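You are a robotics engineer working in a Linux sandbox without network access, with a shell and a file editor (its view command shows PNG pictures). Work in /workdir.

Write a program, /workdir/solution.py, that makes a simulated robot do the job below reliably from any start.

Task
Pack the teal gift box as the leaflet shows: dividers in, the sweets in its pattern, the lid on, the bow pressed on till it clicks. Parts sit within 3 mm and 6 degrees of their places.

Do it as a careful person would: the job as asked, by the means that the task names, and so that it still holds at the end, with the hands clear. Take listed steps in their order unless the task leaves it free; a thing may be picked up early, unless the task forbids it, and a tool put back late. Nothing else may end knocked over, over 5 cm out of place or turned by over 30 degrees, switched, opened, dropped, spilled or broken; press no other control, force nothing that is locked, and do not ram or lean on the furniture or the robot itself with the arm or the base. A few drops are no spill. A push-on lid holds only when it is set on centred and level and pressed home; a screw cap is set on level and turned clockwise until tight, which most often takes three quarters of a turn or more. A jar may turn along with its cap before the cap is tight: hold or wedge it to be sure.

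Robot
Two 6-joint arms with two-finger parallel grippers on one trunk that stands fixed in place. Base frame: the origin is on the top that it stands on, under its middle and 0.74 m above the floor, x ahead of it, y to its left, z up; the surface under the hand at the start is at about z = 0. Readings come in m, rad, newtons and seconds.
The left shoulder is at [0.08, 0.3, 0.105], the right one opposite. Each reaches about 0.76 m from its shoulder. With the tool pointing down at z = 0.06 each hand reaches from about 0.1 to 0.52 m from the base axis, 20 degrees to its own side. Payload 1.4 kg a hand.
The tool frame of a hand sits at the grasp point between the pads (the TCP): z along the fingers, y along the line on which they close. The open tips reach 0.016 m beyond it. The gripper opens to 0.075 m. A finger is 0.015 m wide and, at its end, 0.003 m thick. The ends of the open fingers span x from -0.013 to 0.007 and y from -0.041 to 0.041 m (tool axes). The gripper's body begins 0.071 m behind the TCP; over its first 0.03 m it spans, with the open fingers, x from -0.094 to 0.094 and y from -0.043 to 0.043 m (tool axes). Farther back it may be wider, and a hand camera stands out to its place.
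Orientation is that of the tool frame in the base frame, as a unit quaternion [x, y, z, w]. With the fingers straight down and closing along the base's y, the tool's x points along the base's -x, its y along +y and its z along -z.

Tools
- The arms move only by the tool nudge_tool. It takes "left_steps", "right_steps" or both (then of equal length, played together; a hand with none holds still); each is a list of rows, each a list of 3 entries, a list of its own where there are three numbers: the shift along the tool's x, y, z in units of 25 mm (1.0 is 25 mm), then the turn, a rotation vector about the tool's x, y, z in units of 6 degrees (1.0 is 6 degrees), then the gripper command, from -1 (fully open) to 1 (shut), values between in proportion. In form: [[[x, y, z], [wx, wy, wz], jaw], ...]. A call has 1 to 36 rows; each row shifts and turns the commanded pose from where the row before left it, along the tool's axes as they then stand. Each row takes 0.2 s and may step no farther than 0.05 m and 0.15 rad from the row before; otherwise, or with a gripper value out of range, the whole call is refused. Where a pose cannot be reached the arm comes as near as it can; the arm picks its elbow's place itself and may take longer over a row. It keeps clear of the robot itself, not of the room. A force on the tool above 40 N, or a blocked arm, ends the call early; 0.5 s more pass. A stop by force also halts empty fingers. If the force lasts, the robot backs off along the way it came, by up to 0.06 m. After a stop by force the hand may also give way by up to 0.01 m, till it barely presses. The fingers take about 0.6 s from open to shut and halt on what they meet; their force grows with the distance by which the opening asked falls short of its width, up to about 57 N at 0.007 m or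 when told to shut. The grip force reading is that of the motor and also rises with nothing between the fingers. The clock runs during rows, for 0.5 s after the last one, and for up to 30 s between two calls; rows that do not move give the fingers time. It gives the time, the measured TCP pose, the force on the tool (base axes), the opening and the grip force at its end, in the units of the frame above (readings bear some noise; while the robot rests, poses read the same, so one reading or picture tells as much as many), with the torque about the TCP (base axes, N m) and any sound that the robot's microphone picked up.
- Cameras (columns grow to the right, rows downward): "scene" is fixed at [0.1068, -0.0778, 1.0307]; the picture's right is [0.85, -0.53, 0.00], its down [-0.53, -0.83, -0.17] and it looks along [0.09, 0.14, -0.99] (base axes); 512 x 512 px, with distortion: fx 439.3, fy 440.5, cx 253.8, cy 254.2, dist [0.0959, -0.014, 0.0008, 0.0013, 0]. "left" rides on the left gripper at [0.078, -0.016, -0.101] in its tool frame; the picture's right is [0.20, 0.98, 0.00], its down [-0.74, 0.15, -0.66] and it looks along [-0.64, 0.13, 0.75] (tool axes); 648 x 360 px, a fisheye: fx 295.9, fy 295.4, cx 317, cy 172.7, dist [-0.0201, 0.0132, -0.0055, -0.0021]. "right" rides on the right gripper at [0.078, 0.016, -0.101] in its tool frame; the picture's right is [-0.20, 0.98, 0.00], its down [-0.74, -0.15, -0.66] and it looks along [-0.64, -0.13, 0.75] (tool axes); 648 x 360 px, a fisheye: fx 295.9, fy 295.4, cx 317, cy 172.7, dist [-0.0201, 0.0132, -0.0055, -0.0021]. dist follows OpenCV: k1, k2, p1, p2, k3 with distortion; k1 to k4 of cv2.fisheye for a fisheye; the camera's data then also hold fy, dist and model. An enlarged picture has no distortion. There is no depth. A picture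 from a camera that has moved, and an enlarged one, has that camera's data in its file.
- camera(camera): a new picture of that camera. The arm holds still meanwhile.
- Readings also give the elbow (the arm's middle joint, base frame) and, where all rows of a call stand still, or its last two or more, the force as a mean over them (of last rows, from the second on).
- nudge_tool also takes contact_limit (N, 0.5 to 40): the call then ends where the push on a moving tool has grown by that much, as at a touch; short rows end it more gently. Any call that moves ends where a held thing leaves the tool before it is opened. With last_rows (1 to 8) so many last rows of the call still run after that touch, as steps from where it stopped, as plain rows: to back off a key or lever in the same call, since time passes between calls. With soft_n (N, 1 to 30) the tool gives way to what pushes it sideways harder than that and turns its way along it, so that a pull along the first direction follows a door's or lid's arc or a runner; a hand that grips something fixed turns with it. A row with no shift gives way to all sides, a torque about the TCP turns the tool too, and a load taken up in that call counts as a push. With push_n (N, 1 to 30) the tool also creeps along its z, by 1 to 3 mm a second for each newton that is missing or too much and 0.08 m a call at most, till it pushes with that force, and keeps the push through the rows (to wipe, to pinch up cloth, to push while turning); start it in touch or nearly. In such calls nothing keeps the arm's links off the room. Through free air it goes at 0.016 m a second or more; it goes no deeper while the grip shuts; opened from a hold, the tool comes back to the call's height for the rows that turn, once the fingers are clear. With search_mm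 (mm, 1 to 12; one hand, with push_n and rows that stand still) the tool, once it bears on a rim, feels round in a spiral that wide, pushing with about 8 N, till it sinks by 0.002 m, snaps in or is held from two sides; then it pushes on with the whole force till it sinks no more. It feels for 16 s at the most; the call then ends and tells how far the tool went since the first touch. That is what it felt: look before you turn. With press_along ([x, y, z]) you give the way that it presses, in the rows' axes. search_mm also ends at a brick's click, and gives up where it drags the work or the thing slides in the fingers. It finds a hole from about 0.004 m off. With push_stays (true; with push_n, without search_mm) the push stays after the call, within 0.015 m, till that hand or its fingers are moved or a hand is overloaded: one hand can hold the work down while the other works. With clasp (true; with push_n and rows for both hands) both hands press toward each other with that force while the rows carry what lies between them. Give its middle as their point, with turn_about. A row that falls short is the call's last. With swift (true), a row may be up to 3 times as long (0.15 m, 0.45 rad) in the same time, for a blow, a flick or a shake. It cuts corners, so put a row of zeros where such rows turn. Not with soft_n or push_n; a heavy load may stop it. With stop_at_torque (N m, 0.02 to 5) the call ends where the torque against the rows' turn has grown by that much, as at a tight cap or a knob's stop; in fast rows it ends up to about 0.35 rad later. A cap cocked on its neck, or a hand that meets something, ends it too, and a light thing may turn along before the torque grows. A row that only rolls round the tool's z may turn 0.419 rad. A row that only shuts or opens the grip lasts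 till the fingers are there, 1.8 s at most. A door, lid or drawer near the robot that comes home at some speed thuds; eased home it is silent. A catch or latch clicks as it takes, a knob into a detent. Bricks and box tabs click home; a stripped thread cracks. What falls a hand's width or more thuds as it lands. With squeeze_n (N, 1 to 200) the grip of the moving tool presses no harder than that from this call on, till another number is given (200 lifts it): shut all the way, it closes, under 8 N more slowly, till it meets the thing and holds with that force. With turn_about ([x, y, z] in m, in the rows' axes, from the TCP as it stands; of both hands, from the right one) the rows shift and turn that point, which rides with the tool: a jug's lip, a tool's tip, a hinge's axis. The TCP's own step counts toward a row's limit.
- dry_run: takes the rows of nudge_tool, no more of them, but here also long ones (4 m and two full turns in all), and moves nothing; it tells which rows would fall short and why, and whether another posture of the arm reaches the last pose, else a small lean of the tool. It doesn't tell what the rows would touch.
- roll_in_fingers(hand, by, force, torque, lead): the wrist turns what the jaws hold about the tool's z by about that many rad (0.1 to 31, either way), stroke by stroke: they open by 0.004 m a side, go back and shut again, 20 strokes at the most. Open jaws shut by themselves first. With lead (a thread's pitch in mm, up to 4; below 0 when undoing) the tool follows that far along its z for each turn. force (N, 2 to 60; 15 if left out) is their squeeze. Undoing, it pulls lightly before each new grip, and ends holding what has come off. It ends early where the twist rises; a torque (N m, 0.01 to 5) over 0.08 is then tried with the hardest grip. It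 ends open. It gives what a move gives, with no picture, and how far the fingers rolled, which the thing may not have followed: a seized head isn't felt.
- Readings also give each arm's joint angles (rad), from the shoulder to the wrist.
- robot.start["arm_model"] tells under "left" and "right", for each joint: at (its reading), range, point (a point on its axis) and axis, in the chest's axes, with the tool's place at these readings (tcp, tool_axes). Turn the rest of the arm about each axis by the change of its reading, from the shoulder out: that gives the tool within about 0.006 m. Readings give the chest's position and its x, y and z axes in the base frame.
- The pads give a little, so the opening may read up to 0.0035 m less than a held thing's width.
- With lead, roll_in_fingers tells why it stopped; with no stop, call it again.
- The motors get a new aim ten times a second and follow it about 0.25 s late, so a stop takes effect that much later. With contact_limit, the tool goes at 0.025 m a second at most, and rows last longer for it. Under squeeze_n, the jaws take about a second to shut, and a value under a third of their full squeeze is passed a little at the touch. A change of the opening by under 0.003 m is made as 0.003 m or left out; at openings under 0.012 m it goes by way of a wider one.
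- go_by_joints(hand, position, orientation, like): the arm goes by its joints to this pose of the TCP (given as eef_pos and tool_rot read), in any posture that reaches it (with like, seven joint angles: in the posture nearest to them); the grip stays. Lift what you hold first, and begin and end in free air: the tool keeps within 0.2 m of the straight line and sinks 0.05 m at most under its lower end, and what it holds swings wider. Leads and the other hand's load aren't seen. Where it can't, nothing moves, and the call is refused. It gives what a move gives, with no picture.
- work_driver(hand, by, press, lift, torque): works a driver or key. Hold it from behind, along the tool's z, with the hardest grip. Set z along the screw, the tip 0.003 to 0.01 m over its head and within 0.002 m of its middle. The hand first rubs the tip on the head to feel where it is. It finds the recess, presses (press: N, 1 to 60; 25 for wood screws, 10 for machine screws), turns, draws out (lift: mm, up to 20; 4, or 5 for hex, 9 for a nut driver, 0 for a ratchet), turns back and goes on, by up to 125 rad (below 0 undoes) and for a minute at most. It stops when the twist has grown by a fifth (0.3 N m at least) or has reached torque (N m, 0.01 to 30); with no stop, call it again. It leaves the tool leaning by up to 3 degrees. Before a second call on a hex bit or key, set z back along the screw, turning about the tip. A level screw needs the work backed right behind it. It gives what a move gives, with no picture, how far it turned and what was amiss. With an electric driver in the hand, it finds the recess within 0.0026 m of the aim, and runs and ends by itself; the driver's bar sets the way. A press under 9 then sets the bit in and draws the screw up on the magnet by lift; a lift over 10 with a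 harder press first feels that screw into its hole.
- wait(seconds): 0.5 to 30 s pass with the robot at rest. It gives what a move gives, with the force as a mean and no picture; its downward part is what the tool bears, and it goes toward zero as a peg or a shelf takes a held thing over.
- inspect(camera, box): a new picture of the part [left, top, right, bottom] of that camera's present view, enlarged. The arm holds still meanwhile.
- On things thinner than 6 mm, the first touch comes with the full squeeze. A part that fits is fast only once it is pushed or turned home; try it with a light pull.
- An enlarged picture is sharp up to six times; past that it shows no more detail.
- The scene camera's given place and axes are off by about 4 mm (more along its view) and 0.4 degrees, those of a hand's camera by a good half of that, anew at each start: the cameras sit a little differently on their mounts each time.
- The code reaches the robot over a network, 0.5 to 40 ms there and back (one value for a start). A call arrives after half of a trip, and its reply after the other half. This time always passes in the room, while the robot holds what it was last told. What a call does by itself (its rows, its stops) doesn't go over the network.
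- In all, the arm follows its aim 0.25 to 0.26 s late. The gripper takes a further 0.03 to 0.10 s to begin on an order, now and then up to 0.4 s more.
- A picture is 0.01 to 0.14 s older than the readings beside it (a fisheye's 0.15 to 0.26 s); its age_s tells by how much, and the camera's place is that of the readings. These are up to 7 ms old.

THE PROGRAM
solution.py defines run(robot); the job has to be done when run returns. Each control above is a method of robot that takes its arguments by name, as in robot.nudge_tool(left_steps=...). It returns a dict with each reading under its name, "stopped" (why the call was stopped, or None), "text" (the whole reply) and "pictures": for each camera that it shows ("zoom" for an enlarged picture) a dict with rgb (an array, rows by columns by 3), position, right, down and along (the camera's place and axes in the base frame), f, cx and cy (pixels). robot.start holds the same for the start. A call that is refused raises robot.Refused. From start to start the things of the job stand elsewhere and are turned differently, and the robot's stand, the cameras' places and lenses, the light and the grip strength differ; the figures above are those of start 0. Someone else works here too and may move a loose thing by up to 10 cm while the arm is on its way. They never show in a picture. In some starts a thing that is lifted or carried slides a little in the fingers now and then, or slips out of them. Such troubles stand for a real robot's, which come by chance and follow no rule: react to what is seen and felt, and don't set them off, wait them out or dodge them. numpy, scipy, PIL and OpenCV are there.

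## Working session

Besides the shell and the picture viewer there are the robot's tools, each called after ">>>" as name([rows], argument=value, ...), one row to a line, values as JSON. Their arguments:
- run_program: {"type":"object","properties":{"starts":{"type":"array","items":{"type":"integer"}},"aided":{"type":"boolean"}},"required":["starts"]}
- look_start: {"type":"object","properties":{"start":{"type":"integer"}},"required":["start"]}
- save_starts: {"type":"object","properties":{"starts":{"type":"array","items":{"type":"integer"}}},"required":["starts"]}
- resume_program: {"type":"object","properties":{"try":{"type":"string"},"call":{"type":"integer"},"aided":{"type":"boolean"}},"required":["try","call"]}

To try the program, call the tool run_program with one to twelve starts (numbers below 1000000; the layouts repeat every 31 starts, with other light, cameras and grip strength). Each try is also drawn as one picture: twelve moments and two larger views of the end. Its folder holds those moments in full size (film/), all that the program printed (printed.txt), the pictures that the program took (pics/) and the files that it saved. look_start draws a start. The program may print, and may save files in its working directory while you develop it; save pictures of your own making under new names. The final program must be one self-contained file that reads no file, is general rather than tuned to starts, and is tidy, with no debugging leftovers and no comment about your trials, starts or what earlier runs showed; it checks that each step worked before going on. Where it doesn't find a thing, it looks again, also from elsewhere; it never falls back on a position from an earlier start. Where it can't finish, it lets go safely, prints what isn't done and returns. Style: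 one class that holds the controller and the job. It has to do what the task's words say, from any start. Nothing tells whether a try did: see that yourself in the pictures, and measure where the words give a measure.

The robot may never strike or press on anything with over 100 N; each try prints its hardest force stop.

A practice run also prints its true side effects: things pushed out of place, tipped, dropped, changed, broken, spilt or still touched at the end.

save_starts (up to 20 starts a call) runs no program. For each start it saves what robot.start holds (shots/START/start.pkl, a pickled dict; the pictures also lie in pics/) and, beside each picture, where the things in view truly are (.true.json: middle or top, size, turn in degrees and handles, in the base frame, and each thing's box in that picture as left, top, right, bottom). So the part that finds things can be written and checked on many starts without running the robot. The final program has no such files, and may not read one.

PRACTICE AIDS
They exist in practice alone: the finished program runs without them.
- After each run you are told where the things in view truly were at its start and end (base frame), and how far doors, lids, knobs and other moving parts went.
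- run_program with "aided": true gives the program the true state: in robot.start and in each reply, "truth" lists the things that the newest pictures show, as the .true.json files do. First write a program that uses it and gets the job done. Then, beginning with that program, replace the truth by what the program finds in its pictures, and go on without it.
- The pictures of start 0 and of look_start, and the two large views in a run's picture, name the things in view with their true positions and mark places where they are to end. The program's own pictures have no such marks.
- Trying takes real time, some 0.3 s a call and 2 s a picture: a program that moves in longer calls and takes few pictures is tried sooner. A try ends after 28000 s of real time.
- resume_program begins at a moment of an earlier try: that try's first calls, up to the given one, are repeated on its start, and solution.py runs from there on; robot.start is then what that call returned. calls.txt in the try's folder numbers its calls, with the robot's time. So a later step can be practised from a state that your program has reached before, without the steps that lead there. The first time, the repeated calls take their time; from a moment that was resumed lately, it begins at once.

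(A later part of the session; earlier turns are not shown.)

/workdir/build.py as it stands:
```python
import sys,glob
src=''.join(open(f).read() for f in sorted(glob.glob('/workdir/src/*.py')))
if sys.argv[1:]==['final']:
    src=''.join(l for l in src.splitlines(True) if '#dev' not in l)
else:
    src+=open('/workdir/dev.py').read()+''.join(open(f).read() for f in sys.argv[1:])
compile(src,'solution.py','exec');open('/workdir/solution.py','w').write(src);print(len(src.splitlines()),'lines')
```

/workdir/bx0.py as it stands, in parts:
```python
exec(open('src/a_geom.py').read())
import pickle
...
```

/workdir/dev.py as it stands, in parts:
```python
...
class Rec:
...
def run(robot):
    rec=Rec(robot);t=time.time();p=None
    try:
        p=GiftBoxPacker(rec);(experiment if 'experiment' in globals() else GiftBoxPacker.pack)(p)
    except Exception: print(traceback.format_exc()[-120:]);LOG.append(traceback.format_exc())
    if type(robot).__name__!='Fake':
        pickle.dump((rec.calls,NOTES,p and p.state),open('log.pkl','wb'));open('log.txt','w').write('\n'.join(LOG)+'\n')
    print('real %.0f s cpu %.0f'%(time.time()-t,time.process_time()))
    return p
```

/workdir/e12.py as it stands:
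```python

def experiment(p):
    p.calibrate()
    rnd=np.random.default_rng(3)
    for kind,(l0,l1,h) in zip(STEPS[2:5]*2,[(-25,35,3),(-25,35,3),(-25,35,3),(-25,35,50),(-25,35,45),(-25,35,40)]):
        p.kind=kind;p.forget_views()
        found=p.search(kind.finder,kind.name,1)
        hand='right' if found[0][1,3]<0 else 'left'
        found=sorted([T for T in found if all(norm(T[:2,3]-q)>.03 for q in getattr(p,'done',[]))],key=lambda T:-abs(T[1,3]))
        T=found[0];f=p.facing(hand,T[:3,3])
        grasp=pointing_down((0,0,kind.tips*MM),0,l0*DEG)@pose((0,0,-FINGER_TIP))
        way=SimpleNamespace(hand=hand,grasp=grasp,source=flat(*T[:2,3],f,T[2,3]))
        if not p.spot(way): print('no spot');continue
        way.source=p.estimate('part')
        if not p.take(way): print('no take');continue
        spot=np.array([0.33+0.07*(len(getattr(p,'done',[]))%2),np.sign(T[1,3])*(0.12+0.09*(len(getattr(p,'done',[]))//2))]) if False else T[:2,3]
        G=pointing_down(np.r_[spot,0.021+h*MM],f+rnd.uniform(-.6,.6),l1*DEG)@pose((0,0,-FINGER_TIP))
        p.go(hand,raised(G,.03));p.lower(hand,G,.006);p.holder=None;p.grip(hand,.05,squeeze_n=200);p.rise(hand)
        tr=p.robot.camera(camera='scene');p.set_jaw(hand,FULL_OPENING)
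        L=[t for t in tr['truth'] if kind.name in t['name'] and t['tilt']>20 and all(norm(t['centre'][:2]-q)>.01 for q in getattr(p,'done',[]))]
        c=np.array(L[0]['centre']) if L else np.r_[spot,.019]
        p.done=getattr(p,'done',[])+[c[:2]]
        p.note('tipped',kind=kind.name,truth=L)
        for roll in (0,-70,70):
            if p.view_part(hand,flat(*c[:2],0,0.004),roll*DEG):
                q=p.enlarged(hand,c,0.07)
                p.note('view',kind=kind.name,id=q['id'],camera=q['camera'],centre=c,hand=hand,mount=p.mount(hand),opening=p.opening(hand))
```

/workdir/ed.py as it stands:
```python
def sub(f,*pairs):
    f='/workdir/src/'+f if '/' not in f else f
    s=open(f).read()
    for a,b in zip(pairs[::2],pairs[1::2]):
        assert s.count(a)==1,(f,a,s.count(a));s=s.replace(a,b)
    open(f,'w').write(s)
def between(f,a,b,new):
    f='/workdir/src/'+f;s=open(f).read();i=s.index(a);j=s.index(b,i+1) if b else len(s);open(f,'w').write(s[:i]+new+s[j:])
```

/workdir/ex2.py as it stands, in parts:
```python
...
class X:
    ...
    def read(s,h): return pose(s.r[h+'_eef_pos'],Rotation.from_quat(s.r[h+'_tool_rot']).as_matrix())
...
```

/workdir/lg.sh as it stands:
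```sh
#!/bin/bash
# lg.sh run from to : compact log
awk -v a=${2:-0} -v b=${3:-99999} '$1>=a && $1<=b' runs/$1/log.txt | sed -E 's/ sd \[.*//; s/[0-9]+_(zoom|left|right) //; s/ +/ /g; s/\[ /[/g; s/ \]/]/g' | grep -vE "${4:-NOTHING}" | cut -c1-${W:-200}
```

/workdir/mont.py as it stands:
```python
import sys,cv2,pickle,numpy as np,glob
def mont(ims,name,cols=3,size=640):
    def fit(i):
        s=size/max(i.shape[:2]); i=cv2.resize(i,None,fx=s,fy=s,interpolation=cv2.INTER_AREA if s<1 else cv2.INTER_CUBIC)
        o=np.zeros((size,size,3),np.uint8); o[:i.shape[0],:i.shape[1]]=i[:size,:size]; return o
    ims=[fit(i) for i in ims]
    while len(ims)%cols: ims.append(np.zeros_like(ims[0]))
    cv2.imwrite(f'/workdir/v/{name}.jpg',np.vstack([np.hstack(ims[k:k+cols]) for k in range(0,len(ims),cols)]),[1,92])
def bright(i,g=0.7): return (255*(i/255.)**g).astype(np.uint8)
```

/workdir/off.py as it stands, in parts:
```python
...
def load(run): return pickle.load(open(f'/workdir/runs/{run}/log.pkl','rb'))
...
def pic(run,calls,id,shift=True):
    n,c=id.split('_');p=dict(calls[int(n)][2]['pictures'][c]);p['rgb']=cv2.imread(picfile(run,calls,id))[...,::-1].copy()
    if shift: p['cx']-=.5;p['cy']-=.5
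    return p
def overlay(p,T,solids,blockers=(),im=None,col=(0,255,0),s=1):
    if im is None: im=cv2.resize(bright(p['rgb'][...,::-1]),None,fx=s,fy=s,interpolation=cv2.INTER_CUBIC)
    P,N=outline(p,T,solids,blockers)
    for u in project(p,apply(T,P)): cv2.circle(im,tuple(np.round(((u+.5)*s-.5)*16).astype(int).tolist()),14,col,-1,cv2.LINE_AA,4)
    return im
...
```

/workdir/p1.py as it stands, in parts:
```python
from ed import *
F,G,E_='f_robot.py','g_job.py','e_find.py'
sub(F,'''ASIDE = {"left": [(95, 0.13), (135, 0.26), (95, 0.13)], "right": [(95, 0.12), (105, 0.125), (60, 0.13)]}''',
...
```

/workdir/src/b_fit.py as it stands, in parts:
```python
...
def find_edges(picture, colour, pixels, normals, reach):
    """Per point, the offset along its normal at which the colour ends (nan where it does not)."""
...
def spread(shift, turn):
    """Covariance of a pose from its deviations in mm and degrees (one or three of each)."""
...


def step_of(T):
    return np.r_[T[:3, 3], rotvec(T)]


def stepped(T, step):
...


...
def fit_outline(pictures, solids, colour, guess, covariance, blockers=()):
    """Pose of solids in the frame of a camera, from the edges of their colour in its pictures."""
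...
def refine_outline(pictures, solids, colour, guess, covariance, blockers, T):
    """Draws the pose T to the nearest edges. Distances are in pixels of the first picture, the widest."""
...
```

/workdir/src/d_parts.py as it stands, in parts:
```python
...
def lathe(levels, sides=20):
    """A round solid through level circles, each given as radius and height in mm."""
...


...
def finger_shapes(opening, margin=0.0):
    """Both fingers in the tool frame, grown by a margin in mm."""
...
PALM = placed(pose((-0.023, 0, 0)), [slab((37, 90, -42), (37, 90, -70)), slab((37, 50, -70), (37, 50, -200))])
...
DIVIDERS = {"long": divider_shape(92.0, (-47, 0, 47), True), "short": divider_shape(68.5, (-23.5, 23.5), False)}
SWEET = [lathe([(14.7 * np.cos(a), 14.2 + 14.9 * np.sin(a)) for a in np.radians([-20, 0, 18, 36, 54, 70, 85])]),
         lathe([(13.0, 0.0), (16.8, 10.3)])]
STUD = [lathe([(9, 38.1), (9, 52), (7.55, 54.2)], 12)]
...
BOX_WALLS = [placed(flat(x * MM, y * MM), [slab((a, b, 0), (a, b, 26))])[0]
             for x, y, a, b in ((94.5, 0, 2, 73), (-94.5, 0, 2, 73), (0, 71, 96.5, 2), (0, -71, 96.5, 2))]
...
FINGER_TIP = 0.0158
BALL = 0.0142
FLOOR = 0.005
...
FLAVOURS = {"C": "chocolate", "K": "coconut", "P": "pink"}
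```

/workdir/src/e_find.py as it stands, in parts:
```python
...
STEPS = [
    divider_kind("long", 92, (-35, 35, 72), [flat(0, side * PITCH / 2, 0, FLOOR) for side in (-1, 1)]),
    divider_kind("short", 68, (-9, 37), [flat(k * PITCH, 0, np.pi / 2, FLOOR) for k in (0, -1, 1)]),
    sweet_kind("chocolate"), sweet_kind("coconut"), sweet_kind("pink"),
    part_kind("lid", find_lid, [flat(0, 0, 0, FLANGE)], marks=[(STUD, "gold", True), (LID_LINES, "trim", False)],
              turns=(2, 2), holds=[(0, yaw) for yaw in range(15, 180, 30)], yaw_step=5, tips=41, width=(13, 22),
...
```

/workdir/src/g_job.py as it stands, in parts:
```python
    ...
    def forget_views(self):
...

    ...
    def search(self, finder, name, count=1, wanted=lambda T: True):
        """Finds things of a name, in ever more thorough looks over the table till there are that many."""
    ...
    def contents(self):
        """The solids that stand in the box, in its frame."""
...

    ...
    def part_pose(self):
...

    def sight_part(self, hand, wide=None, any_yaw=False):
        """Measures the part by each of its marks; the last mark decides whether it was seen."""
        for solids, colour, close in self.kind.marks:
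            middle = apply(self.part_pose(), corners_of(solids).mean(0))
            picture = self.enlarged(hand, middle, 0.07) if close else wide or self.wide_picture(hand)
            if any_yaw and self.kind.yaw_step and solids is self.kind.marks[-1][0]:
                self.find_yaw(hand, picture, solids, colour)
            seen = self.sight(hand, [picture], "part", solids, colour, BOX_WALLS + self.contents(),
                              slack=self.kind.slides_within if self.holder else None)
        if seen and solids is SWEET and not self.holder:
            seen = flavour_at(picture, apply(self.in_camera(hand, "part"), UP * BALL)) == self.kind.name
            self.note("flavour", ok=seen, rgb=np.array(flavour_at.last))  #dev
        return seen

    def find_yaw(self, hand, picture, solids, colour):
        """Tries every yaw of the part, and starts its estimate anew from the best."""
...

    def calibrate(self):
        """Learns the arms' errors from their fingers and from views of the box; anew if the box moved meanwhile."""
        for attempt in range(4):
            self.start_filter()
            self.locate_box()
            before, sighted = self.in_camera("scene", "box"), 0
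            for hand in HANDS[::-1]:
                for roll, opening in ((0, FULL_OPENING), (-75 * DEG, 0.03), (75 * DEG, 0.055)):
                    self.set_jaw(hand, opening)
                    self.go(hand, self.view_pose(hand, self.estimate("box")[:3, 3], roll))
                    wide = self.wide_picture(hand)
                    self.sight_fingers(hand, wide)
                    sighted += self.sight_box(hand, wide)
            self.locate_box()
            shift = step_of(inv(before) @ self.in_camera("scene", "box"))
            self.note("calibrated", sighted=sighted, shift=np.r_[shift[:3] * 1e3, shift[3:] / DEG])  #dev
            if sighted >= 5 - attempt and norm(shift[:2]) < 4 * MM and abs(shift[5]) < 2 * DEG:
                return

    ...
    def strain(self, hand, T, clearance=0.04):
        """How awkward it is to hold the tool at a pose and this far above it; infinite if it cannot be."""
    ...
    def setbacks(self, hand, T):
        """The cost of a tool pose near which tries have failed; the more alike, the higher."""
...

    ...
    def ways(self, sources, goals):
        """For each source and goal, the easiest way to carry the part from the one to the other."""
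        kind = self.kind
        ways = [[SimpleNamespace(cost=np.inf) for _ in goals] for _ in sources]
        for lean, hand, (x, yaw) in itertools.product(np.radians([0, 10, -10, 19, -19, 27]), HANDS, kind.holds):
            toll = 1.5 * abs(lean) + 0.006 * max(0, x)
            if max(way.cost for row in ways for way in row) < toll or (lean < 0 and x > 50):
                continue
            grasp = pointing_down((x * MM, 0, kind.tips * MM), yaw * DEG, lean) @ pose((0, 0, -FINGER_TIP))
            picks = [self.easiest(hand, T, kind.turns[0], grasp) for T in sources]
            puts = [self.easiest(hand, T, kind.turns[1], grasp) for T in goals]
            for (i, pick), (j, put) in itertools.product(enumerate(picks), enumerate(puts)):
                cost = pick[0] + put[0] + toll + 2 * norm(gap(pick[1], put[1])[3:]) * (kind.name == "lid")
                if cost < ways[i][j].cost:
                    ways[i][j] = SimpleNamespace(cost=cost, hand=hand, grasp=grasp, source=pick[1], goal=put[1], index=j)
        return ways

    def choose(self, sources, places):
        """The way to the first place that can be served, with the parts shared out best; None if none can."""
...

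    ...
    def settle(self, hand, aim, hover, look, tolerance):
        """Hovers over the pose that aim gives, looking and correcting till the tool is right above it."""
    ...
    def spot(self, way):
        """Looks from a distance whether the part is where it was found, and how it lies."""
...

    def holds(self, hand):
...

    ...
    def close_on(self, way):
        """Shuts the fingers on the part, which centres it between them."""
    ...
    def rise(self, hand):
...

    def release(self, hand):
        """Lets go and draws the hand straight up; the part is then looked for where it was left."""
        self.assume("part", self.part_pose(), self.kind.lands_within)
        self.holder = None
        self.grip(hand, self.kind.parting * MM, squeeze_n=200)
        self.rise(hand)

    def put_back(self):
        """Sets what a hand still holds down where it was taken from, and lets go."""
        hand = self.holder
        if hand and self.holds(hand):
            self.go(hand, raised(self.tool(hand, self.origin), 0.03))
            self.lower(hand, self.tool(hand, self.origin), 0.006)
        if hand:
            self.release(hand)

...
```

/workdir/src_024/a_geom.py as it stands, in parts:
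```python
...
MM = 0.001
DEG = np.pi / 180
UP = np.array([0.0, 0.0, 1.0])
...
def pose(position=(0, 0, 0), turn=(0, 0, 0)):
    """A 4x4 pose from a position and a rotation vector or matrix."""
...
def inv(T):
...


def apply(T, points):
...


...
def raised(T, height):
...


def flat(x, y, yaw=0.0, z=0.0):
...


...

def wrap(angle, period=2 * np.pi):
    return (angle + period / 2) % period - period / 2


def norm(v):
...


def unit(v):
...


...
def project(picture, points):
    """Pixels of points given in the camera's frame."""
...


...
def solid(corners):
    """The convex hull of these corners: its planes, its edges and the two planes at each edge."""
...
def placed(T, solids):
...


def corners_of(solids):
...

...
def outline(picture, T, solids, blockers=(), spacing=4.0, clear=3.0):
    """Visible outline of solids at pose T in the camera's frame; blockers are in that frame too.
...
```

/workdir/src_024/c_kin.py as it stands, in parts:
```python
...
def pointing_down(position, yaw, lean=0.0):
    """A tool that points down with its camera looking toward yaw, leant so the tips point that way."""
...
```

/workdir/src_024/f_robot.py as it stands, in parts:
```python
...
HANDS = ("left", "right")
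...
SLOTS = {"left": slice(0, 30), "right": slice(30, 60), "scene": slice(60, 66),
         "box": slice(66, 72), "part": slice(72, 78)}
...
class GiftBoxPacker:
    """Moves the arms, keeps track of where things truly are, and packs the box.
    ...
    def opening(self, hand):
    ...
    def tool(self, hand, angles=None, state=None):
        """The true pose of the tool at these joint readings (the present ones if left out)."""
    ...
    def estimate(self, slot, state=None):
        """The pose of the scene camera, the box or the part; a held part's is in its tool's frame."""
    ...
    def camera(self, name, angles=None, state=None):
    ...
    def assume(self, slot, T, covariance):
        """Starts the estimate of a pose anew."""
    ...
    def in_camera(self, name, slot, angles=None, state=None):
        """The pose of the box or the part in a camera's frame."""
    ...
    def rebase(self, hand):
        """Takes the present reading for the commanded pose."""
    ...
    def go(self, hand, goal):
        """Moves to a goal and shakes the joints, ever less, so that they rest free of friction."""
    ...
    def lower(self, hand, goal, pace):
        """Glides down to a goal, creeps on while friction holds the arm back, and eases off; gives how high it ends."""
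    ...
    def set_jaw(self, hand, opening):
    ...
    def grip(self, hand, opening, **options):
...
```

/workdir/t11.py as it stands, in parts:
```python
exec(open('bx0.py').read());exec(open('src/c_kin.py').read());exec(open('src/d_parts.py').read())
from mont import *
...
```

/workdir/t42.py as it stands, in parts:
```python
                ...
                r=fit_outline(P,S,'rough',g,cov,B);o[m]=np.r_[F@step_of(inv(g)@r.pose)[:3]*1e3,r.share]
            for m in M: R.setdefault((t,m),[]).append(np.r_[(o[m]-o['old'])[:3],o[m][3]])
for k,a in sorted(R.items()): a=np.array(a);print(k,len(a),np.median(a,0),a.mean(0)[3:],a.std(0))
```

```bash
cd /workdir && W=230 bash lg.sh 026_start63 40 999 'teal|creep|flavour|view|search|dark|settle|fit' | cut -c1-230 | head -40
```

```text
44 t96 calibrated sighted=6 shift=[0. 0. 0.1 0.4 0.2 0.]
57 t109 down miss=[0.8 -0.6 1.8] part=[206.4 -327. 3.9] [-0. -0. -10.3] F=[2.3, -0.8, 0.2]
58 t111 grip opening=32.0 F=5.2 held=[-0.2 0. -2.] [0. -0.4 0.]
64 t120 down miss=[0.6 1. 0.4] part=[207. -326.9 4.] [0. -0. -10.5] F=[-1.2, 1.3, 1.9]
65 t122 grip opening=25.9 F=5.4 held=[-1. 0. 0.9] [0. -0.1 0.]
70 t134 stopped why=None text=["right hand out of reach, approached as far as the arm can: row 1 (row 1: the arm would meet the robot's body; short by 0.005 m and 0.017 rad)"]
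71 t135 stopped why=None text=["right hand out of reach, approached as far as the arm can: row 1 (row 1: the arm would meet the robot's body; short by 0.005 m and 0.017 rad)"]
75 t139 tipped kind=chocolate truth=[{'name': 'chocolate sweet', 'centre': [0.194, -0.316, 0.019], 'size': [0.033, 0.033, 0.029], 'yaw': 158.0, 'tilt': 121, 'foot_top_z': [-0.005, 0.043]}]
99 t187 down miss=[0.7 -0.8 -0.8] part=[273.3 -378. 3.8] [0. -0. -19.1] F=[-3.6, 0.4, -0.3]
100 t191 grip opening=0.0 F=43.1 held=[-1.8 0. 1.9] [0. 0.1 0.]
104 t197 surprise value=64.944
125 t215 down miss=[-0.3 0.1 0.9] part=[199.6 -266.8 3.8] [0. -0. 13.7] F=[-1.9, 0.6, 0.2]
126 t218 grip opening=29.6 F=5.0 held=[-1.7 0. 0.5] [0. -0.5 0.]
134 t229 down miss=[-0.7 -0.3 -0.6] part=[197.3 -268.1 3.9] [0.1 0. 13.5] F=[-1.9, 0.4, -0.4]
135 t232 grip opening=26.2 F=6.8 held=[-1.2 0. 2.7] [0. -0.2 0.]
138 t241 stopped why=None text=["right hand out of reach, approached as far as the arm can: row 2 (row 2: the arm would meet the robot's body; short by 0.003 m and 0.0 rad)"]
141 t245 tipped kind=chocolate truth=[]
163 t290 down miss=[0.3 -0.2 -0.4] part=[266.5 -320.1 3.8] [0. 0. -4.6] F=[-1.9, 0.2, -1.9]
164 t293 grip opening=24.4 F=6.7 held=[-1. 0. 1.8] [0. -0.3 0.]
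174 t306 down miss=[-0.1 0.4 -0.2] part=[260.3 -319.4 3.8] [0. -0. -4.5] F=[-1.2, 0.2, -1.0]
175 t309 grip opening=31.1 F=7.1 held=[-0.1 0. 0.3] [0. 0. 0.]
183 t321 down miss=[0.7 0.8 0.2] part=[261.2 -320.6 3.8] [-0. -0. -4.5] F=[-0.2, 0.0, -0.3]
184 t323 grip opening=31.0 F=5.4 held=[-1.2 0. 1.] [0. -0.2 0.]
```

```bash
cd /workdir && python - <<'E'
from ed import *
sub('g_job.py','''            grasp = pointing_down((x * MM, 0, kind.tips * MM), yaw * DEG, lean) @ pose((0, 0, -FINGER_TIP))
''','''            low_end = pose((3 * MM * np.sign(lean), 0, FINGER_TIP))
            grasp = pointing_down((x * MM, 0, kind.tips * MM), yaw * DEG, lean) @ inv(low_end)
''')
sub('/workdir/e12.py','[(-25,35,3),(-25,35,3),(-25,35,3),(-25,35,50),(-25,35,45),(-25,35,40)]','[(0,50,8),(0,50,8),(0,50,8),(0,45,50),(0,45,45),(0,45,40)]',
"key=lambda T:-abs(T[1,3]))","key=lambda T:-abs(T[1,3])*(1 if h<20 else -1))",
"p.note('tipped',kind=kind.name,truth=L)","p.note('tipped',kind=kind.name,truth=L,at=spot)")
E
python build.py e12.py
```

```text
1711 lines
```

>>> run_program(starts=[96], aided=true)

```text
start 96: the program ran to its end; ended at 488 s after 241 calls; force stops 0; side effects: none; picture: runs/027_start96/film.png
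truly, at the start (base frame, m): teal gift box middle [0.18, -0.086, 0.013], turned 17.0 degrees; long divider middle [0.23, 0.205, 0.017], turned -53.0 degrees; long divider middle [0.258, 0.226, 0.017], turned -53.0 degrees; short divider middle [0.286, 0.247, 0.017], turned -53.0 degrees; short divider middle [0.314, 0.268, 0.017], turned -53.0 degrees; short divider middle [0.342, 0.289, 0.017], turned -53.0 degrees; chocolate sweet middle [0.354, -0.25, 0.019], turned -88.0 degrees; chocolate sweet middle [0.356, -0.31, 0.019], turned -51.0 degrees; chocolate sweet middle [0.359, -0.37, 0.019], turned -14.0 degrees; chocolate sweet middle [0.361, -0.429, 0.019], turned 23.0 degrees; coconut sweet middle [0.414, -0.247, 0.019], turned -51.0 degrees; coconut sweet middle [0.416, -0.307, 0.019], turned -14.0 degrees; coconut sweet middle [0.419, -0.367, 0.019], turned 23.0 degrees; coconut sweet middle [0.421, -0.427, 0.019], turned 60.0 degrees; pink sweet middle [0.474, -0.245, 0.019], turned -14.0 degrees; pink sweet middle [0.476, -0.305, 0.019], turned 23.0 degrees
truly, at the end (base frame, m): teal gift box middle [0.18, -0.086, 0.013], turned 17.0 degrees; long divider middle [0.23, 0.205, 0.017], turned -53.0 degrees; long divider middle [0.258, 0.226, 0.017], turned -53.0 degrees; short divider middle [0.286, 0.247, 0.017], turned -53.0 degrees; short divider middle [0.314, 0.268, 0.017], turned -53.0 degrees; short divider middle [0.342, 0.289, 0.017], turned -53.0 degrees; chocolate sweet middle [0.34, -0.264, 0.019], turned -67.0 degrees; chocolate sweet middle [0.356, -0.31, 0.019], turned -51.0 degrees; chocolate sweet middle [0.359, -0.37, 0.019], turned -14.0 degrees; chocolate sweet middle [0.351, -0.417, 0.019], turned 52.0 degrees; coconut sweet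 middle [0.398, -0.239, 0.019], turned -121.0 degrees; coconut sweet middle [0.416, -0.307, 0.019], turned -14.0 degrees; coconut sweet middle [0.419, -0.367, 0.019], turned 23.0 degrees; coconut sweet middle [0.399, -0.427, 0.019], turned 83.0 degrees; pink sweet middle [0.457, -0.247, 0.019], turned -128.0 degrees; pink sweet middle [0.476, -0.305, 0.019], turned 23.0 degrees
real 687 s cpu 15
```

```bash
cd /workdir && W=230 bash lg.sh 027_start96 40 999 'teal|creep|flavour|view|search|dark|settle|fit|down' | sed "s/'size': [^]]*\]//; s/'foot_top.*\]}//" | cut -c1-200 | head -40
```

```text
45 t98 calibrated sighted=6 shift=[-0. 0. 0. 0. 0. 0.]
59 t115 grip opening=26.2 F=7.1 held=[0.1 0. -0.1] [0. -0. 0.]
67 t130 tipped kind=chocolate truth=[{'name': 'chocolate sweet', 'centre': [0.348, -0.418, 0.019], , 'yaw': 55.0, 'tilt': 109, ] at=[0.4 -0.4]
90 t178 grip opening=26.5 F=5.4 held=[-0.3 0. -1.1] [0. -0.1 0.]
97 t192 tipped kind=coconut truth=[{'name': 'coconut sweet', 'centre': [0.399, -0.427, 0.019], , 'yaw': 83.0, 'tilt': 121, ] at=[0.4 -0.4]
119 t239 grip opening=29.2 F=6.2 held=[-0.8 0. -2.2] [0. -0.3 0.]
128 t252 grip opening=26.2 F=6.6 held=[-1.1 0. 1.5] [0. 0.2 0.]
136 t268 tipped kind=pink truth=[] at=[0.5 -0.4]
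158 t314 grip opening=26.5 F=6.6 held=[1.7 0. -0.] [0. 0.6 0.]
165 t327 tipped kind=chocolate truth=[{'name': 'chocolate sweet', 'centre': [0.34, -0.264, 0.019], , 'yaw': -67.0, 'tilt': 109, ] at=[0.4 -0.2]
188 t376 grip opening=26.9 F=6.8 held=[0.8 0. 2.4] [0. 0.3 0.]
195 t390 tipped kind=coconut truth=[{'name': 'coconut sweet', 'centre': [0.398, -0.239, 0.019], , 'yaw': -121.0, 'tilt': 109, ] at=[0.4 -0.2]
226 t451 grip opening=26.2 F=5.4 held=[0.6 0. 0.7] [0. 0.2 0.]
234 t465 tipped kind=pink truth=[{'name': 'pink sweet', 'centre': [0.457, -0.247, 0.019], , 'yaw': -128.0, 'tilt': 109, ] at=[0.5 -0.2]
```

```bash
cd /workdir && python build.py >/dev/null; cat > t46.py <<'E'
exec(open('off.py').read())
np.set_printoptions(precision=2,suppress=True,linewidth=220)
def sweet(rb,rr,h,r,rz,zc): return [lathe([(r*np.cos(a),zc+rz*np.sin(a)) for a in np.radians([-20,0,18,36,54,70,85])]),lathe([(rb,0.0),(rr,h)])]
def lying(c,heading,tilt): return flat(*c[:2],heading,c[2])@pose(turn=(0,tilt,0))@pose(-BALL*UP)
def views():
    G=[]
    for run in('027_start96','026_start63'):
        calls,notes,_=load(run)
        for n,t,k in notes:
            if t=='tipped': G.append(dict(kind=k['kind'],tilt=k['truth'][0]['tilt'] if k['truth'] else None,views=[]))
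            if t=='view':
                p=pic(run,calls,k['id']);p['camera']=k['camera'];p['bl']=placed(inv(k['mount']),finger_shapes(k['opening'],1.5)+PALM);G[-1]['views'].append(p);G[-1]['c']=k['centre']
    return G
if __name__=='__main__' and 't46' in sys.argv[0]:
  G=views();S=sweet(12.4,16.7,12.6,14.7,14.7,14.3);ims=[];out=[]
  for g in G:
    if g['tilt'] is None: continue
    for p in g['views']:
        C=inv(p['camera']);U=fit_outline([p],SWEET,'rough',C@flat(*g['c'][:2],0,.004),spread((6,6,.5),.1),p['bl'])
        c=apply(p['camera']@U.pose,UP*BALL);c[2]=.019;R=[]
        for h in range(0,360,30):
            T=C@lying(c,h*DEG,g['tilt']*DEG);J=np.eye(6);J[:3,:3]=J[3:,3:]=(p['camera']@T)[:3,:3].T
            f=refine_outline([p],S,'rough',T,J@spread((3,3,2),(1,1,12))@J.T,p['bl'],T);R.append(f)
        sh=np.array([f.share for f in R]);b=R[sh.argmax()];W=p['camera']@b.pose
        print(g['kind'][:4],g['tilt'],'up %.2f'%U.share,(sh*100).astype(int),'head %.0f'%np.degrees(np.arctan2(W[1,2],W[0,2])))
        im=overlay(p,b.pose,S,p['bl'],s=2);u=project(p,apply(b.pose,UP*BALL));w=int(p['f']*.026/norm(b.pose[:3,3])*4)
        ims.append(cv2.getRectSubPix(im,(w,w),tuple((2*u).tolist())))
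  mont(ims,'a',6,260)
E
time python t46.py
```

```text
choc 109 up 0.50 [55 50 36 37 91 31 33 46 58 59 63 66] head 126
choc 109 up 0.45 [33 58 54 40 78 44 30 38 34 52 39 42] head 125
choc 109 up 0.63 [55 51 56 38 89 53 51 60 45 52 40 40] head 126
coco 121 up 0.47 [64 50 41 49 44 94 92 30 42 41 48 67] head 163
coco 121 up 0.56 [58 57 38 20 42 86 90 69 67 66 72 64] head 165
coco 121 up 0.65 [65 66 56 55 48 91 90 42 34 51 68 51] head 164
choc 109 up 0.49 [63 62 70 47 38 39 93 93 37 55 53 58] head -171
choc 109 up 0.49 [34 39 52 42 30 40 73 65 55 56 42 44] head -174
choc 109 up 0.54 [42 61 43 45 45 36 92 53 37 46 39 46] head -174
coco 109 up 0.50 [71 62 52 54 42 95 94 45 43 50 64 68] head 163
coco 109 up 0.59 [56 45 43 39 43 97 91 40 43 50 65 64] head 162
coco 109 up 0.55 [44 51 40 50 39 66 54 33 49 40 43 42] head 163
pink 109 up 0.44 [64 59 60 48 32 33 85 27 25 53 56 52] head -177
pink 109 up 0.57 [41 46 47 47 30 46 82 47 48 45 35 56] head -176
pink 109 up 0.43 [28 42 42 38 43 44 70 46 18 35 39 36] head -178
choc 121 up 0.60 [49 44 58 48 94 93 37 38 50 61 65 69] head 138
choc 121 up 0.63 [63 46 38 31 94 94 38 53 48 64 66 48] head 138
choc 121 up 0.42 [74 73 71 76 91 88 47 32 41 51 62 62] head 136
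real	0m6.899s
user	0m9.029s
sys	0m0.251s
```

View /workdir/v/a.jpg

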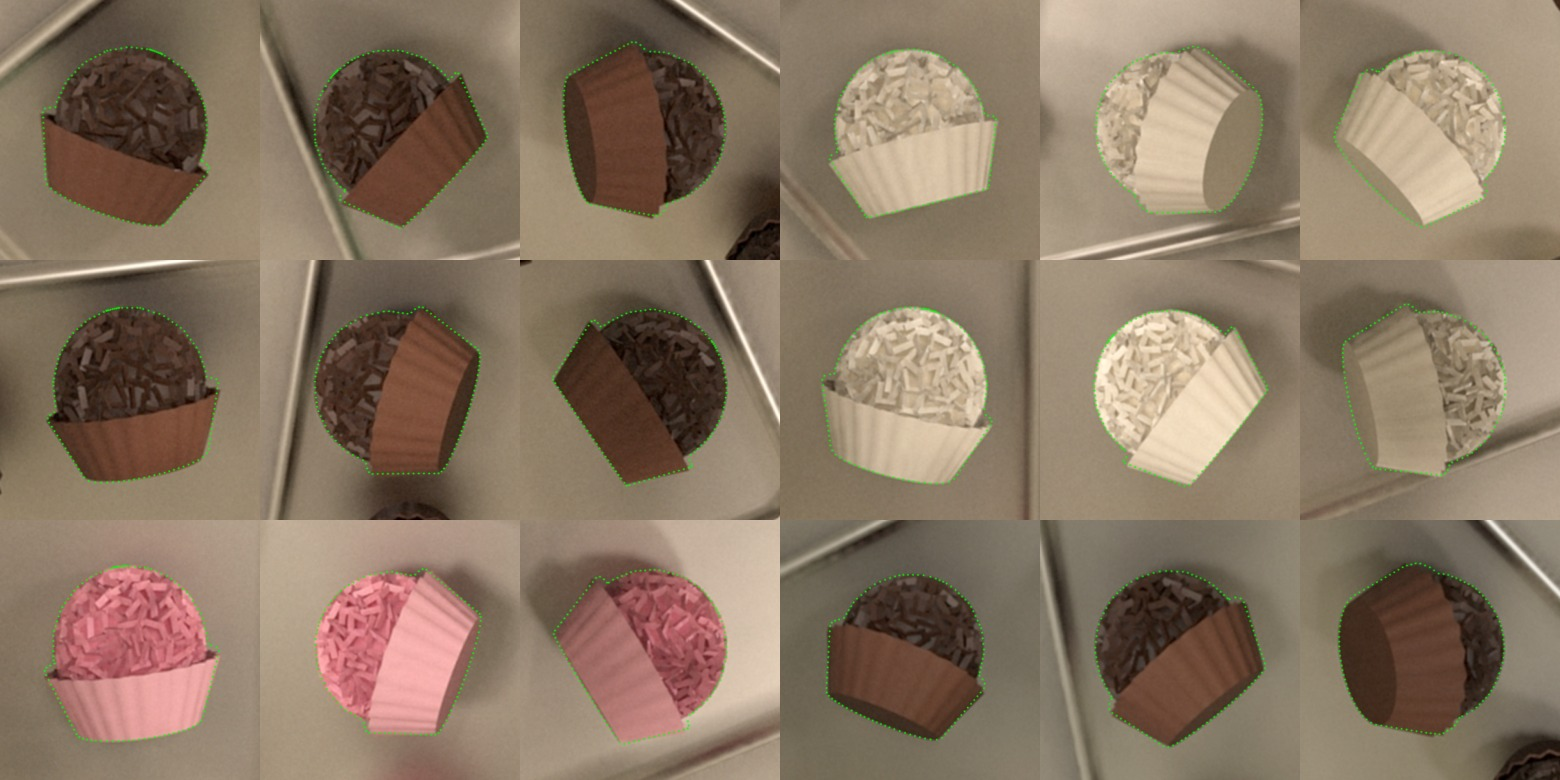

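```bash
cd /workdir && cat > t47.py <<'E'
exec(open('t46.py').read())
x0=np.array([12.4,16.7,12.6,14.7,14.7,14.3]);S=sweet(*x0);items=[]
def add(p,T,bl,kind,tag,cov):
    f=refine_outline([p],S,'rough',T,cov,bl,T)
    if f.share<.75: return
    P,N=outline(p,f.pose,S,bl,4.);px=project(p,apply(f.pose,P));off=find_edges(p,'rough',px,N,4);ok=np.isfinite(off)
    cup=np.abs(P@S[1]['planes'][:,:3].T+S[1]['planes'][:,3]).min(1)<1e-6;cup&=(P@S[1]['planes'][:,:3].T+S[1]['planes'][:,3]).max(1)<1e-6
    items.append(dict(p={k:v for k,v in p.items() if k not in('rgb','maps','bl')},T=f.pose,N=N[ok],aim=(px+N*off[:,None])[ok],cup=cup[ok],kind=kind,tag=tag,W=np.linalg.cholesky(np.linalg.inv(cov)).T,T0=T))
for g in views():
    if g['tilt'] is None: continue
    for p in g['views']:
        C=inv(p['camera']);U=fit_outline([p],SWEET,'rough',C@flat(*g['c'][:2],0,.004),spread((6,6,.5),.1),p['bl'])
        c=apply(p['camera']@U.pose,UP*BALL);c[2]=.019;R=[]
        for h in range(0,360,30):
            T=C@lying(c,h*DEG,g['tilt']*DEG);J=np.eye(6);J[:3,:3]=J[3:,3:]=(p['camera']@T)[:3,:3].T
            R.append(refine_outline([p],S,'rough',T,J@spread((3,3,2),(1,1,12))@J.T,p['bl'],T))
        add(p,max(R,key=lambda f:f.share).pose,p['bl'],g['kind'],'lie',spread(5,(1,1,1)))
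for s in (63,64,80):
    run='024_start%d'%s;calls,notes,_=load(run);kind=None
    for i,(n,t,k) in enumerate(notes):
        if t=='plan': kind=k['kind']
        if t=='fit': last=k
        if t=='down' and 'part' in k and kind in FLAVOURS.values():
            add(pic(run,calls,last['pictures'][0]),last['fit']['pose'],[solid(c) for c in last['blockers']],kind,'up',spread(5,.3))
pickle.dump(items,open('items.pkl','wb'))
def fit(items,x0):
    x=x0.copy();Ts=[it['T'] for it in items]
    def res(it,T,S):
        a=[(project(it['p'],apply(T,s['corners']))@it['N'].T).max(0) for s in S]
        return ((it['aim']*it['N']).sum(1)-np.where(it['cup'],a[1],a[0]))*norm(T[:3,3])/it['p']['f']*1e3
    for _ in range(6):
        S=sweet(*x);Sx=[sweet(*(x+.02*e)) for e in np.eye(6)];H=np.diag([1e-2,1e6,1e-2,1e-2,1e-2,1e-2]);g=H@(x0-x);back=[];rr=[]
        for it,T in zip(items,Ts):
            r=res(it,T,S);A=np.stack([(r-res(it,T,s))/.02 for s in Sx],1);B=np.stack([(r-res(it,stepped(T,1e-5*e),S))/1e-5 for e in np.eye(6)],1)
            w=1/(1+(r/.3)**2)/.2**2;P=it['W'].T@it['W'];BB=np.linalg.inv(B.T@(B*w[:,None])+P);AB=A.T@(B*w[:,None]);gb=B.T@(w*r)-P@step_of(inv(it['T0'])@T)
            H+=A.T@(A*w[:,None])-AB@BB@AB.T;g+=A.T@(w*r)-AB@BB@gb;back.append((BB,AB,gb));rr.append(r)
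        d=np.linalg.solve(H,g);x+=d;Ts=[stepped(T,BB@(gb-AB.T@d)) for T,(BB,AB,gb) in zip(Ts,back)]
    return x,np.median(np.abs(np.concatenate(rr)))
print(len(items),fit(items,x0))
for k in FLAVOURS.values(): print(k,fit([i for i in items if i['kind']==k],x0))
print('lie',fit([i for i in items if i['tag']=='lie'],x0))
E
time python t47.py
```

```text
51 (array([12.43, 16.7 , 12.03, 14.7 , 14.47, 14.9 ]), np.float64(0.11430480284347172))
chocolate (array([12.42, 16.7 , 11.88, 14.7 , 14.36, 15.07]), np.float64(0.09335083859692905))
coconut (array([12.33, 16.7 , 12.15, 14.71, 14.54, 14.79]), np.float64(0.12127845369972357))
pink (array([12.58, 16.7 , 12.09, 14.72, 14.56, 14.68]), np.float64(0.14537351705975168))
lie (array([12.16, 16.7 , 12.01, 14.71, 14.49, 14.99]), np.float64(0.07465893482724845))
real	0m11.862s
user	0m13.933s
sys	0m0.164s
```

```bash
cd /workdir && python - <<'E'
s=open('t42.py').read()
a=s.index('def sweet');b=s.index('R={}')
s=s[:a]+'''def sweet(k,rb,rr,h,r,rz,zc): return [lathe([(k*r*np.cos(a),k*(zc+rz*np.sin(a))) for a in np.radians([-20,0,18,36,54,70,85])]),lathe([(k*rb,0.0),(k*rr,k*h)])]
M={'old':SWEET,'a':sweet(1,12.35,16.7,12,14.7,14.5,14.9),'b':sweet(.992,12.35,16.7,12,14.7,14.5,14.9)}
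'''+s[b:]
s=s.replace("R.setdefault((t,m),[])","R.setdefault((t,m,kind[:4] if m=='a' else ''),[])")
open('t42.py','w').write(s)
E
python t42.py
```

```text
('check', 'a', 'choc') 20 [-0.56 -0.    0.1   0.78] [0.77] [0.12 0.05 0.12 0.11]
('check', 'a', 'coco') 21 [-0.55  0.    0.17  0.91] [0.89] [0.23 0.04 0.12 0.07]
('check', 'a', 'pink') 21 [-0.59  0.    0.19  0.89] [0.89] [0.22 0.02 0.08 0.07]
('check', 'b', '') 62 [-0.54  0.01  0.37  0.81] [0.8] [0.2  0.04 0.16 0.09]
('check', 'old', '') 62 [0.   0.   0.   0.89] [0.85] [0.   0.   0.   0.11]
('held', 'a', 'choc') 20 [-1.11 -0.02  0.88  0.9 ] [0.88] [0.28 0.23 0.62 0.07]
('held', 'a', 'coco') 20 [-1.17 -0.03  0.84  0.92] [0.91] [0.18 0.05 0.31 0.06]
('held', 'a', 'pink') 20 [-1.14 -0.    0.82  0.81] [0.81] [0.1  0.08 0.25 0.11]
('held', 'b', '') 60 [-1.77 -0.02  1.84  0.87] [0.86] [0.47 0.19 0.84 0.1 ]
('held', 'old', '') 60 [0.   0.   0.   0.87] [0.87] [0.  0.  0.  0.1]
('pick', 'a', 'choc') 23 [-0.73 -0.01  0.24  0.91] [0.86] [0.23 0.04 0.18 0.1 ]
('pick', 'a', 'coco') 20 [-0.71  0.01  0.23  0.99] [0.97] [0.13 0.06 0.14 0.05]
('pick', 'a', 'pink') 21 [-0.7   0.01  0.18  0.9 ] [0.88] [0.12 0.06 0.09 0.06]
('pick', 'b', '') 64 [-0.75 -0.    0.46  0.92] [0.9] [0.37 0.07 0.24 0.08]
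('pick', 'old', '') 64 [0.   0.   0.   0.93] [0.91] [0.   0.   0.   0.09]
```

```bash
cd /workdir && python - <<'E'
from ed import *
sub('d_parts.py','''SWEET = [lathe([(14.7 * np.cos(a), 14.2 + 14.9 * np.sin(a)) for a in np.radians([-20, 0, 18, 36, 54, 70, 85])]),
         lathe([(13.0, 0.0), (16.8, 10.3)])]''','''SWEET = [lathe([(14.7 * np.cos(a), 14.9 + 14.5 * np.sin(a)) for a in np.radians([-20, 0, 18, 36, 54, 70, 85])]),
         lathe([(12.35, 0.0), (16.7, 12.0)])]''','BALL = 0.0142','BALL = 0.0149')
sub('a_geom.py','''def wrap(''','''def tilt_of(T):
    return np.arccos(np.clip(T[2, 2], -1, 1))


def heading_of(T):
    """The yaw toward which the z axis of a pose leans."""
    return np.arctan2(T[1, 2], T[0, 2])


def turned_about(T, point, turn):
    return pose(point, turn) @ pose(-point) @ T


def wrap(''')
sub('g_job.py','''            if any_yaw and self.kind.yaw_step and solids is self.kind.marks[-1][0]:
                self.find_yaw(hand, picture, solids, colour)
''','''            if any_yaw and self.kind.yaw_step and solids is self.kind.marks[-1][0]:
                self.find_yaw(hand, picture, solids, colour)
            if any_yaw and solids is SWEET:
                self.find_lie(hand, picture)
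''','''    def calibrate(self):''','''    def find_lie(self, hand, picture):
        """Tries the ways in which a sweet may have toppled; if one fits clearly best, its estimate starts anew from that."""
        doubt = self.covariance[SLOTS["part"], SLOTS["part"]] + spread(1.5, 0.1)
        blockers = self.blockers(hand) + placed(self.in_camera(hand, "box"), BOX_WALLS + self.contents())
        upright = fit_outline([picture], SWEET, "rough", self.in_camera(hand, "part"), 2 * doubt, blockers)
        if upright.share > 0.8:
            return
        ball, fits = self.camera(hand) @ upright.pose @ pose(UP * BALL), []
        for heading, tilt in itertools.product(range(0, 360, 30), (71, 115)):
            T = inv(self.camera(hand)) @ flat(*ball[:2, 3], heading * DEG, ball[2, 3]) @ pose(turn=(0, tilt * DEG, 0))
            T = T @ pose(-UP * BALL)
            fits.append(refine_outline([picture], SWEET, "rough", T, spread(3, (12, 5, 0.1)), blockers, T))
        best = max(fits, key=lambda fit: fit.share)
        self.note("lie", upright=upright.share, best=best.share, tilt=tilt_of(self.camera(hand) @ best.pose) / DEG)  #dev
        if best.share > max(0.62, upright.share + 0.12):
            self.assume("part", self.camera(hand) @ best.pose, spread(3, (5, 5, 0.1)))

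    def calibrate(self):''','''        self.grip(hand, self.kind.parting * MM, squeeze_n=200)
''','''        self.grip(hand, max(self.kind.parting * MM, self.opening(hand) + 6 * MM), squeeze_n=200)
''','''    def put_back(self):''','''    def way_to_turn(self, turn):
        """The easiest way to take a toppled sweet across its cup and set it down turned toward upright by so much."""
        T, ways = self.estimate("part"), []
        hold = pose((0, 0, 5 * MM - FINGER_TIP))
        middle = apply(T, UP * 0.013)
        for hand, side, bias in itertools.product(HANDS, (1, -1), np.radians([0, 7, -7, 14])):
            pick = pointing_down(middle, heading_of(T) + np.pi * (side < 0), bias - side * turn / 2) @ hold
            facing = self.facing(hand, middle)
            puts = [pointing_down(middle, facing + roll, bias + side * turn / 2) @ hold
                    for roll in np.radians([0, 45, -45, 80, -80, 110, -110])]
            cost, put = min(((self.strain(hand, put), put) for put in puts), key=lambda pair: pair[0])
            cost += self.strain(hand, pick) + self.setbacks(hand, pick) + 4 * abs(bias)
            ways.append(SimpleNamespace(cost=cost, hand=hand, grasp=inv(T) @ pick, put=put))
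        return min(ways, key=lambda way: way.cost)

    def turn_up(self):
        """Turns a toppled sweet toward upright; the wrist cannot lean far enough to do that in one go.

        One that lies on its ball is laid on the side of its cup, and from there it is set on its base.
        """
        tilt = tilt_of(self.estimate("part"))
        wanted = 75 * DEG if tilt > 90 * DEG else 14 * DEG
        way = self.way_to_turn(tilt - wanted)
        self.note("turn", hand=way.hand, cost=way.cost, tilt=tilt / DEG, heading=heading_of(self.estimate("part")) / DEG, grasp=way.grasp)  #dev
        if way.cost == np.inf:
            return
        hand = way.hand

        def aim():
            return self.estimate("part") @ way.grasp

        self.set_jaw(hand, self.kind.opening * MM)
        if not self.settle(hand, aim, 32, lambda: self.sight_part(hand), 2.5) or self.lower(hand, aim(), 0.006) > 4 * MM:
            self.failures.append((hand, aim()))
            self.rise(hand)
            return
        ground = apply(self.estimate("part"), corners_of(SWEET))[:, 2].min()
        self.close_on(way)
        self.doubt("part", spread(1, (8, 8, 0)))
        if self.rise(hand) and self.go(hand, raised(way.put, 0.025)) and self.holds(hand):
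            self.sight_part(hand)
            T = self.part_pose()
            self.note("turned", tilt=tilt_of(T) / DEG, held=self.estimate("part") @ way.grasp)  #dev
            across = unit(np.cross(T[:3, 2], UP)) * np.clip(tilt_of(T) - wanted, -8 * DEG, 8 * DEG)
            goal = turned_about(self.tool(hand), apply(T, UP * BALL), across)
            lowest = apply(goal @ self.estimate("part"), corners_of(SWEET))[:, 2].min()
            self.go(hand, goal)
            self.lower(hand, raised(goal, ground - lowest - 1.5 * MM), 0.004)
            self.note("set", tilt=tilt_of(self.part_pose()) / DEG, over=(apply(self.part_pose(), corners_of(SWEET))[:, 2].min() - ground) * 1e3)  #dev
        self.release(hand)

    def put_back(self):''')
open('e13.py','w').write('''

def experiment(p):
    p.calibrate()
    def truth(c):
        L=[t for t in p.robot.camera(camera='scene')['truth'] if 'sweet' in t['name'] and norm(t['centre'][:2]-c[:2])<.04]
        p.note('truth',t=[(t['centre'],t['tilt']) for t in L])
    for kind in STEPS[2:5]:
        p.kind=kind;p.forget_views();p.failures=[]
        found=p.search(kind.finder,kind.name,4)
        for T in sorted(found,key=lambda T:-abs(T[1,3]+.337))[:2]:
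            for _ in range(4):
                way=p.choose([T],kind.places[:1])
                if not p.spot(way): p.note('nospot');break
                if tilt_of(p.estimate('part'))<.3: p.note('upright');break
                p.turn_up();c=apply(p.estimate('part'),UP*BALL);truth(c);T=flat(*c[:2],0,.004)
''')
sub('/workdir/dev.py','''    rec=Rec(robot);t=time.time();p=None
    try:
        p=GiftBoxPacker(rec);''','''    rec=Rec(robot);t=time.time();p=None
    try:
        if 'RESUME' in globals():
            rec.start=pickle.load(open('/workdir/shots/%d/start.pkl'%RESUME,'rb'));p=GiftBoxPacker(rec);p.reading=rec.wait(seconds=.5)
            for h in HANDS: p.rebase(h);p.set_jaw(h,p.opening(h));p.arms[h].aside=abs(p.reading[h+'_eef_pos'][1])>.36 and p.reading[h+'_eef_pos'][0]<.2
        p=p or GiftBoxPacker(rec);''')
E
echo "RESUME=96" >> e13.py; python build.py e13.py; tail -2 runs/027_start96/calls.txt | cut -c1-150
```

```text
1787 lines
240 487.6 s nudge_tool
241 487.6 s inspect
```

>>> save_starts(starts=[96])

```text
shots/96: start.pkl, pics/000_scene.true.json, pics/000_right.true.json, pics/000_left.true.json
```

>>> resume_program(try="027_start96", call=241, aided=true)

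```text
start 96: the program ran to its end; ended at 1008 s after 251 calls; force stops 0; side effects: none; picture: runs/029_start96/film.png
truly, at the start (base frame, m): teal gift box middle [0.18, -0.086, 0.013], turned 17.0 degrees; long divider middle [0.23, 0.205, 0.017], turned -53.0 degrees; long divider middle [0.258, 0.226, 0.017], turned -53.0 degrees; short divider middle [0.286, 0.247, 0.017], turned -53.0 degrees; short divider middle [0.314, 0.268, 0.017], turned -53.0 degrees; short divider middle [0.342, 0.289, 0.017], turned -53.0 degrees; chocolate sweet middle [0.354, -0.25, 0.019], turned -88.0 degrees; chocolate sweet middle [0.356, -0.31, 0.019], turned -51.0 degrees; chocolate sweet middle [0.359, -0.37, 0.019], turned -14.0 degrees; chocolate sweet middle [0.361, -0.429, 0.019], turned 23.0 degrees; coconut sweet middle [0.414, -0.247, 0.019], turned -51.0 degrees; coconut sweet middle [0.416, -0.307, 0.019], turned -14.0 degrees; coconut sweet middle [0.419, -0.367, 0.019], turned 23.0 degrees; coconut sweet middle [0.421, -0.427, 0.019], turned 60.0 degrees; pink sweet middle [0.474, -0.245, 0.019], turned -14.0 degrees; pink sweet middle [0.476, -0.305, 0.019], turned 23.0 degrees
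truly, at the end (base frame, m): teal gift box middle [0.18, -0.086, 0.013], turned 17.0 degrees; long divider middle [0.23, 0.205, 0.017], turned -53.0 degrees; long divider middle [0.258, 0.226, 0.017], turned -53.0 degrees; short divider middle [0.286, 0.247, 0.017], turned -53.0 degrees; short divider middle [0.314, 0.268, 0.017], turned -53.0 degrees; short divider middle [0.342, 0.289, 0.017], turned -53.0 degrees; chocolate sweet middle [0.341, -0.264, 0.019], turned -67.0 degrees; chocolate sweet middle [0.356, -0.31, 0.019], turned -51.0 degrees; chocolate sweet middle [0.359, -0.37, 0.019], turned -14.0 degrees; chocolate sweet middle [0.344, -0.423, 0.019], turned 68.0 degrees; coconut sweet middle [0.397, -0.237, 0.019], turned 145.0 degrees; coconut sweet middle [0.416, -0.307, 0.019], turned -14.0 degrees; coconut sweet middle [0.419, -0.367, 0.019], turned 23.0 degrees; coconut sweet middle [0.393, -0.428, 0.019], turned -124.0 degrees; pink sweet middle [0.459, -0.238, 0.019], turned 103.0 degrees; pink sweet middle [0.476, -0.305, 0.019], turned 23.0 degrees
real 899 s cpu 30
```

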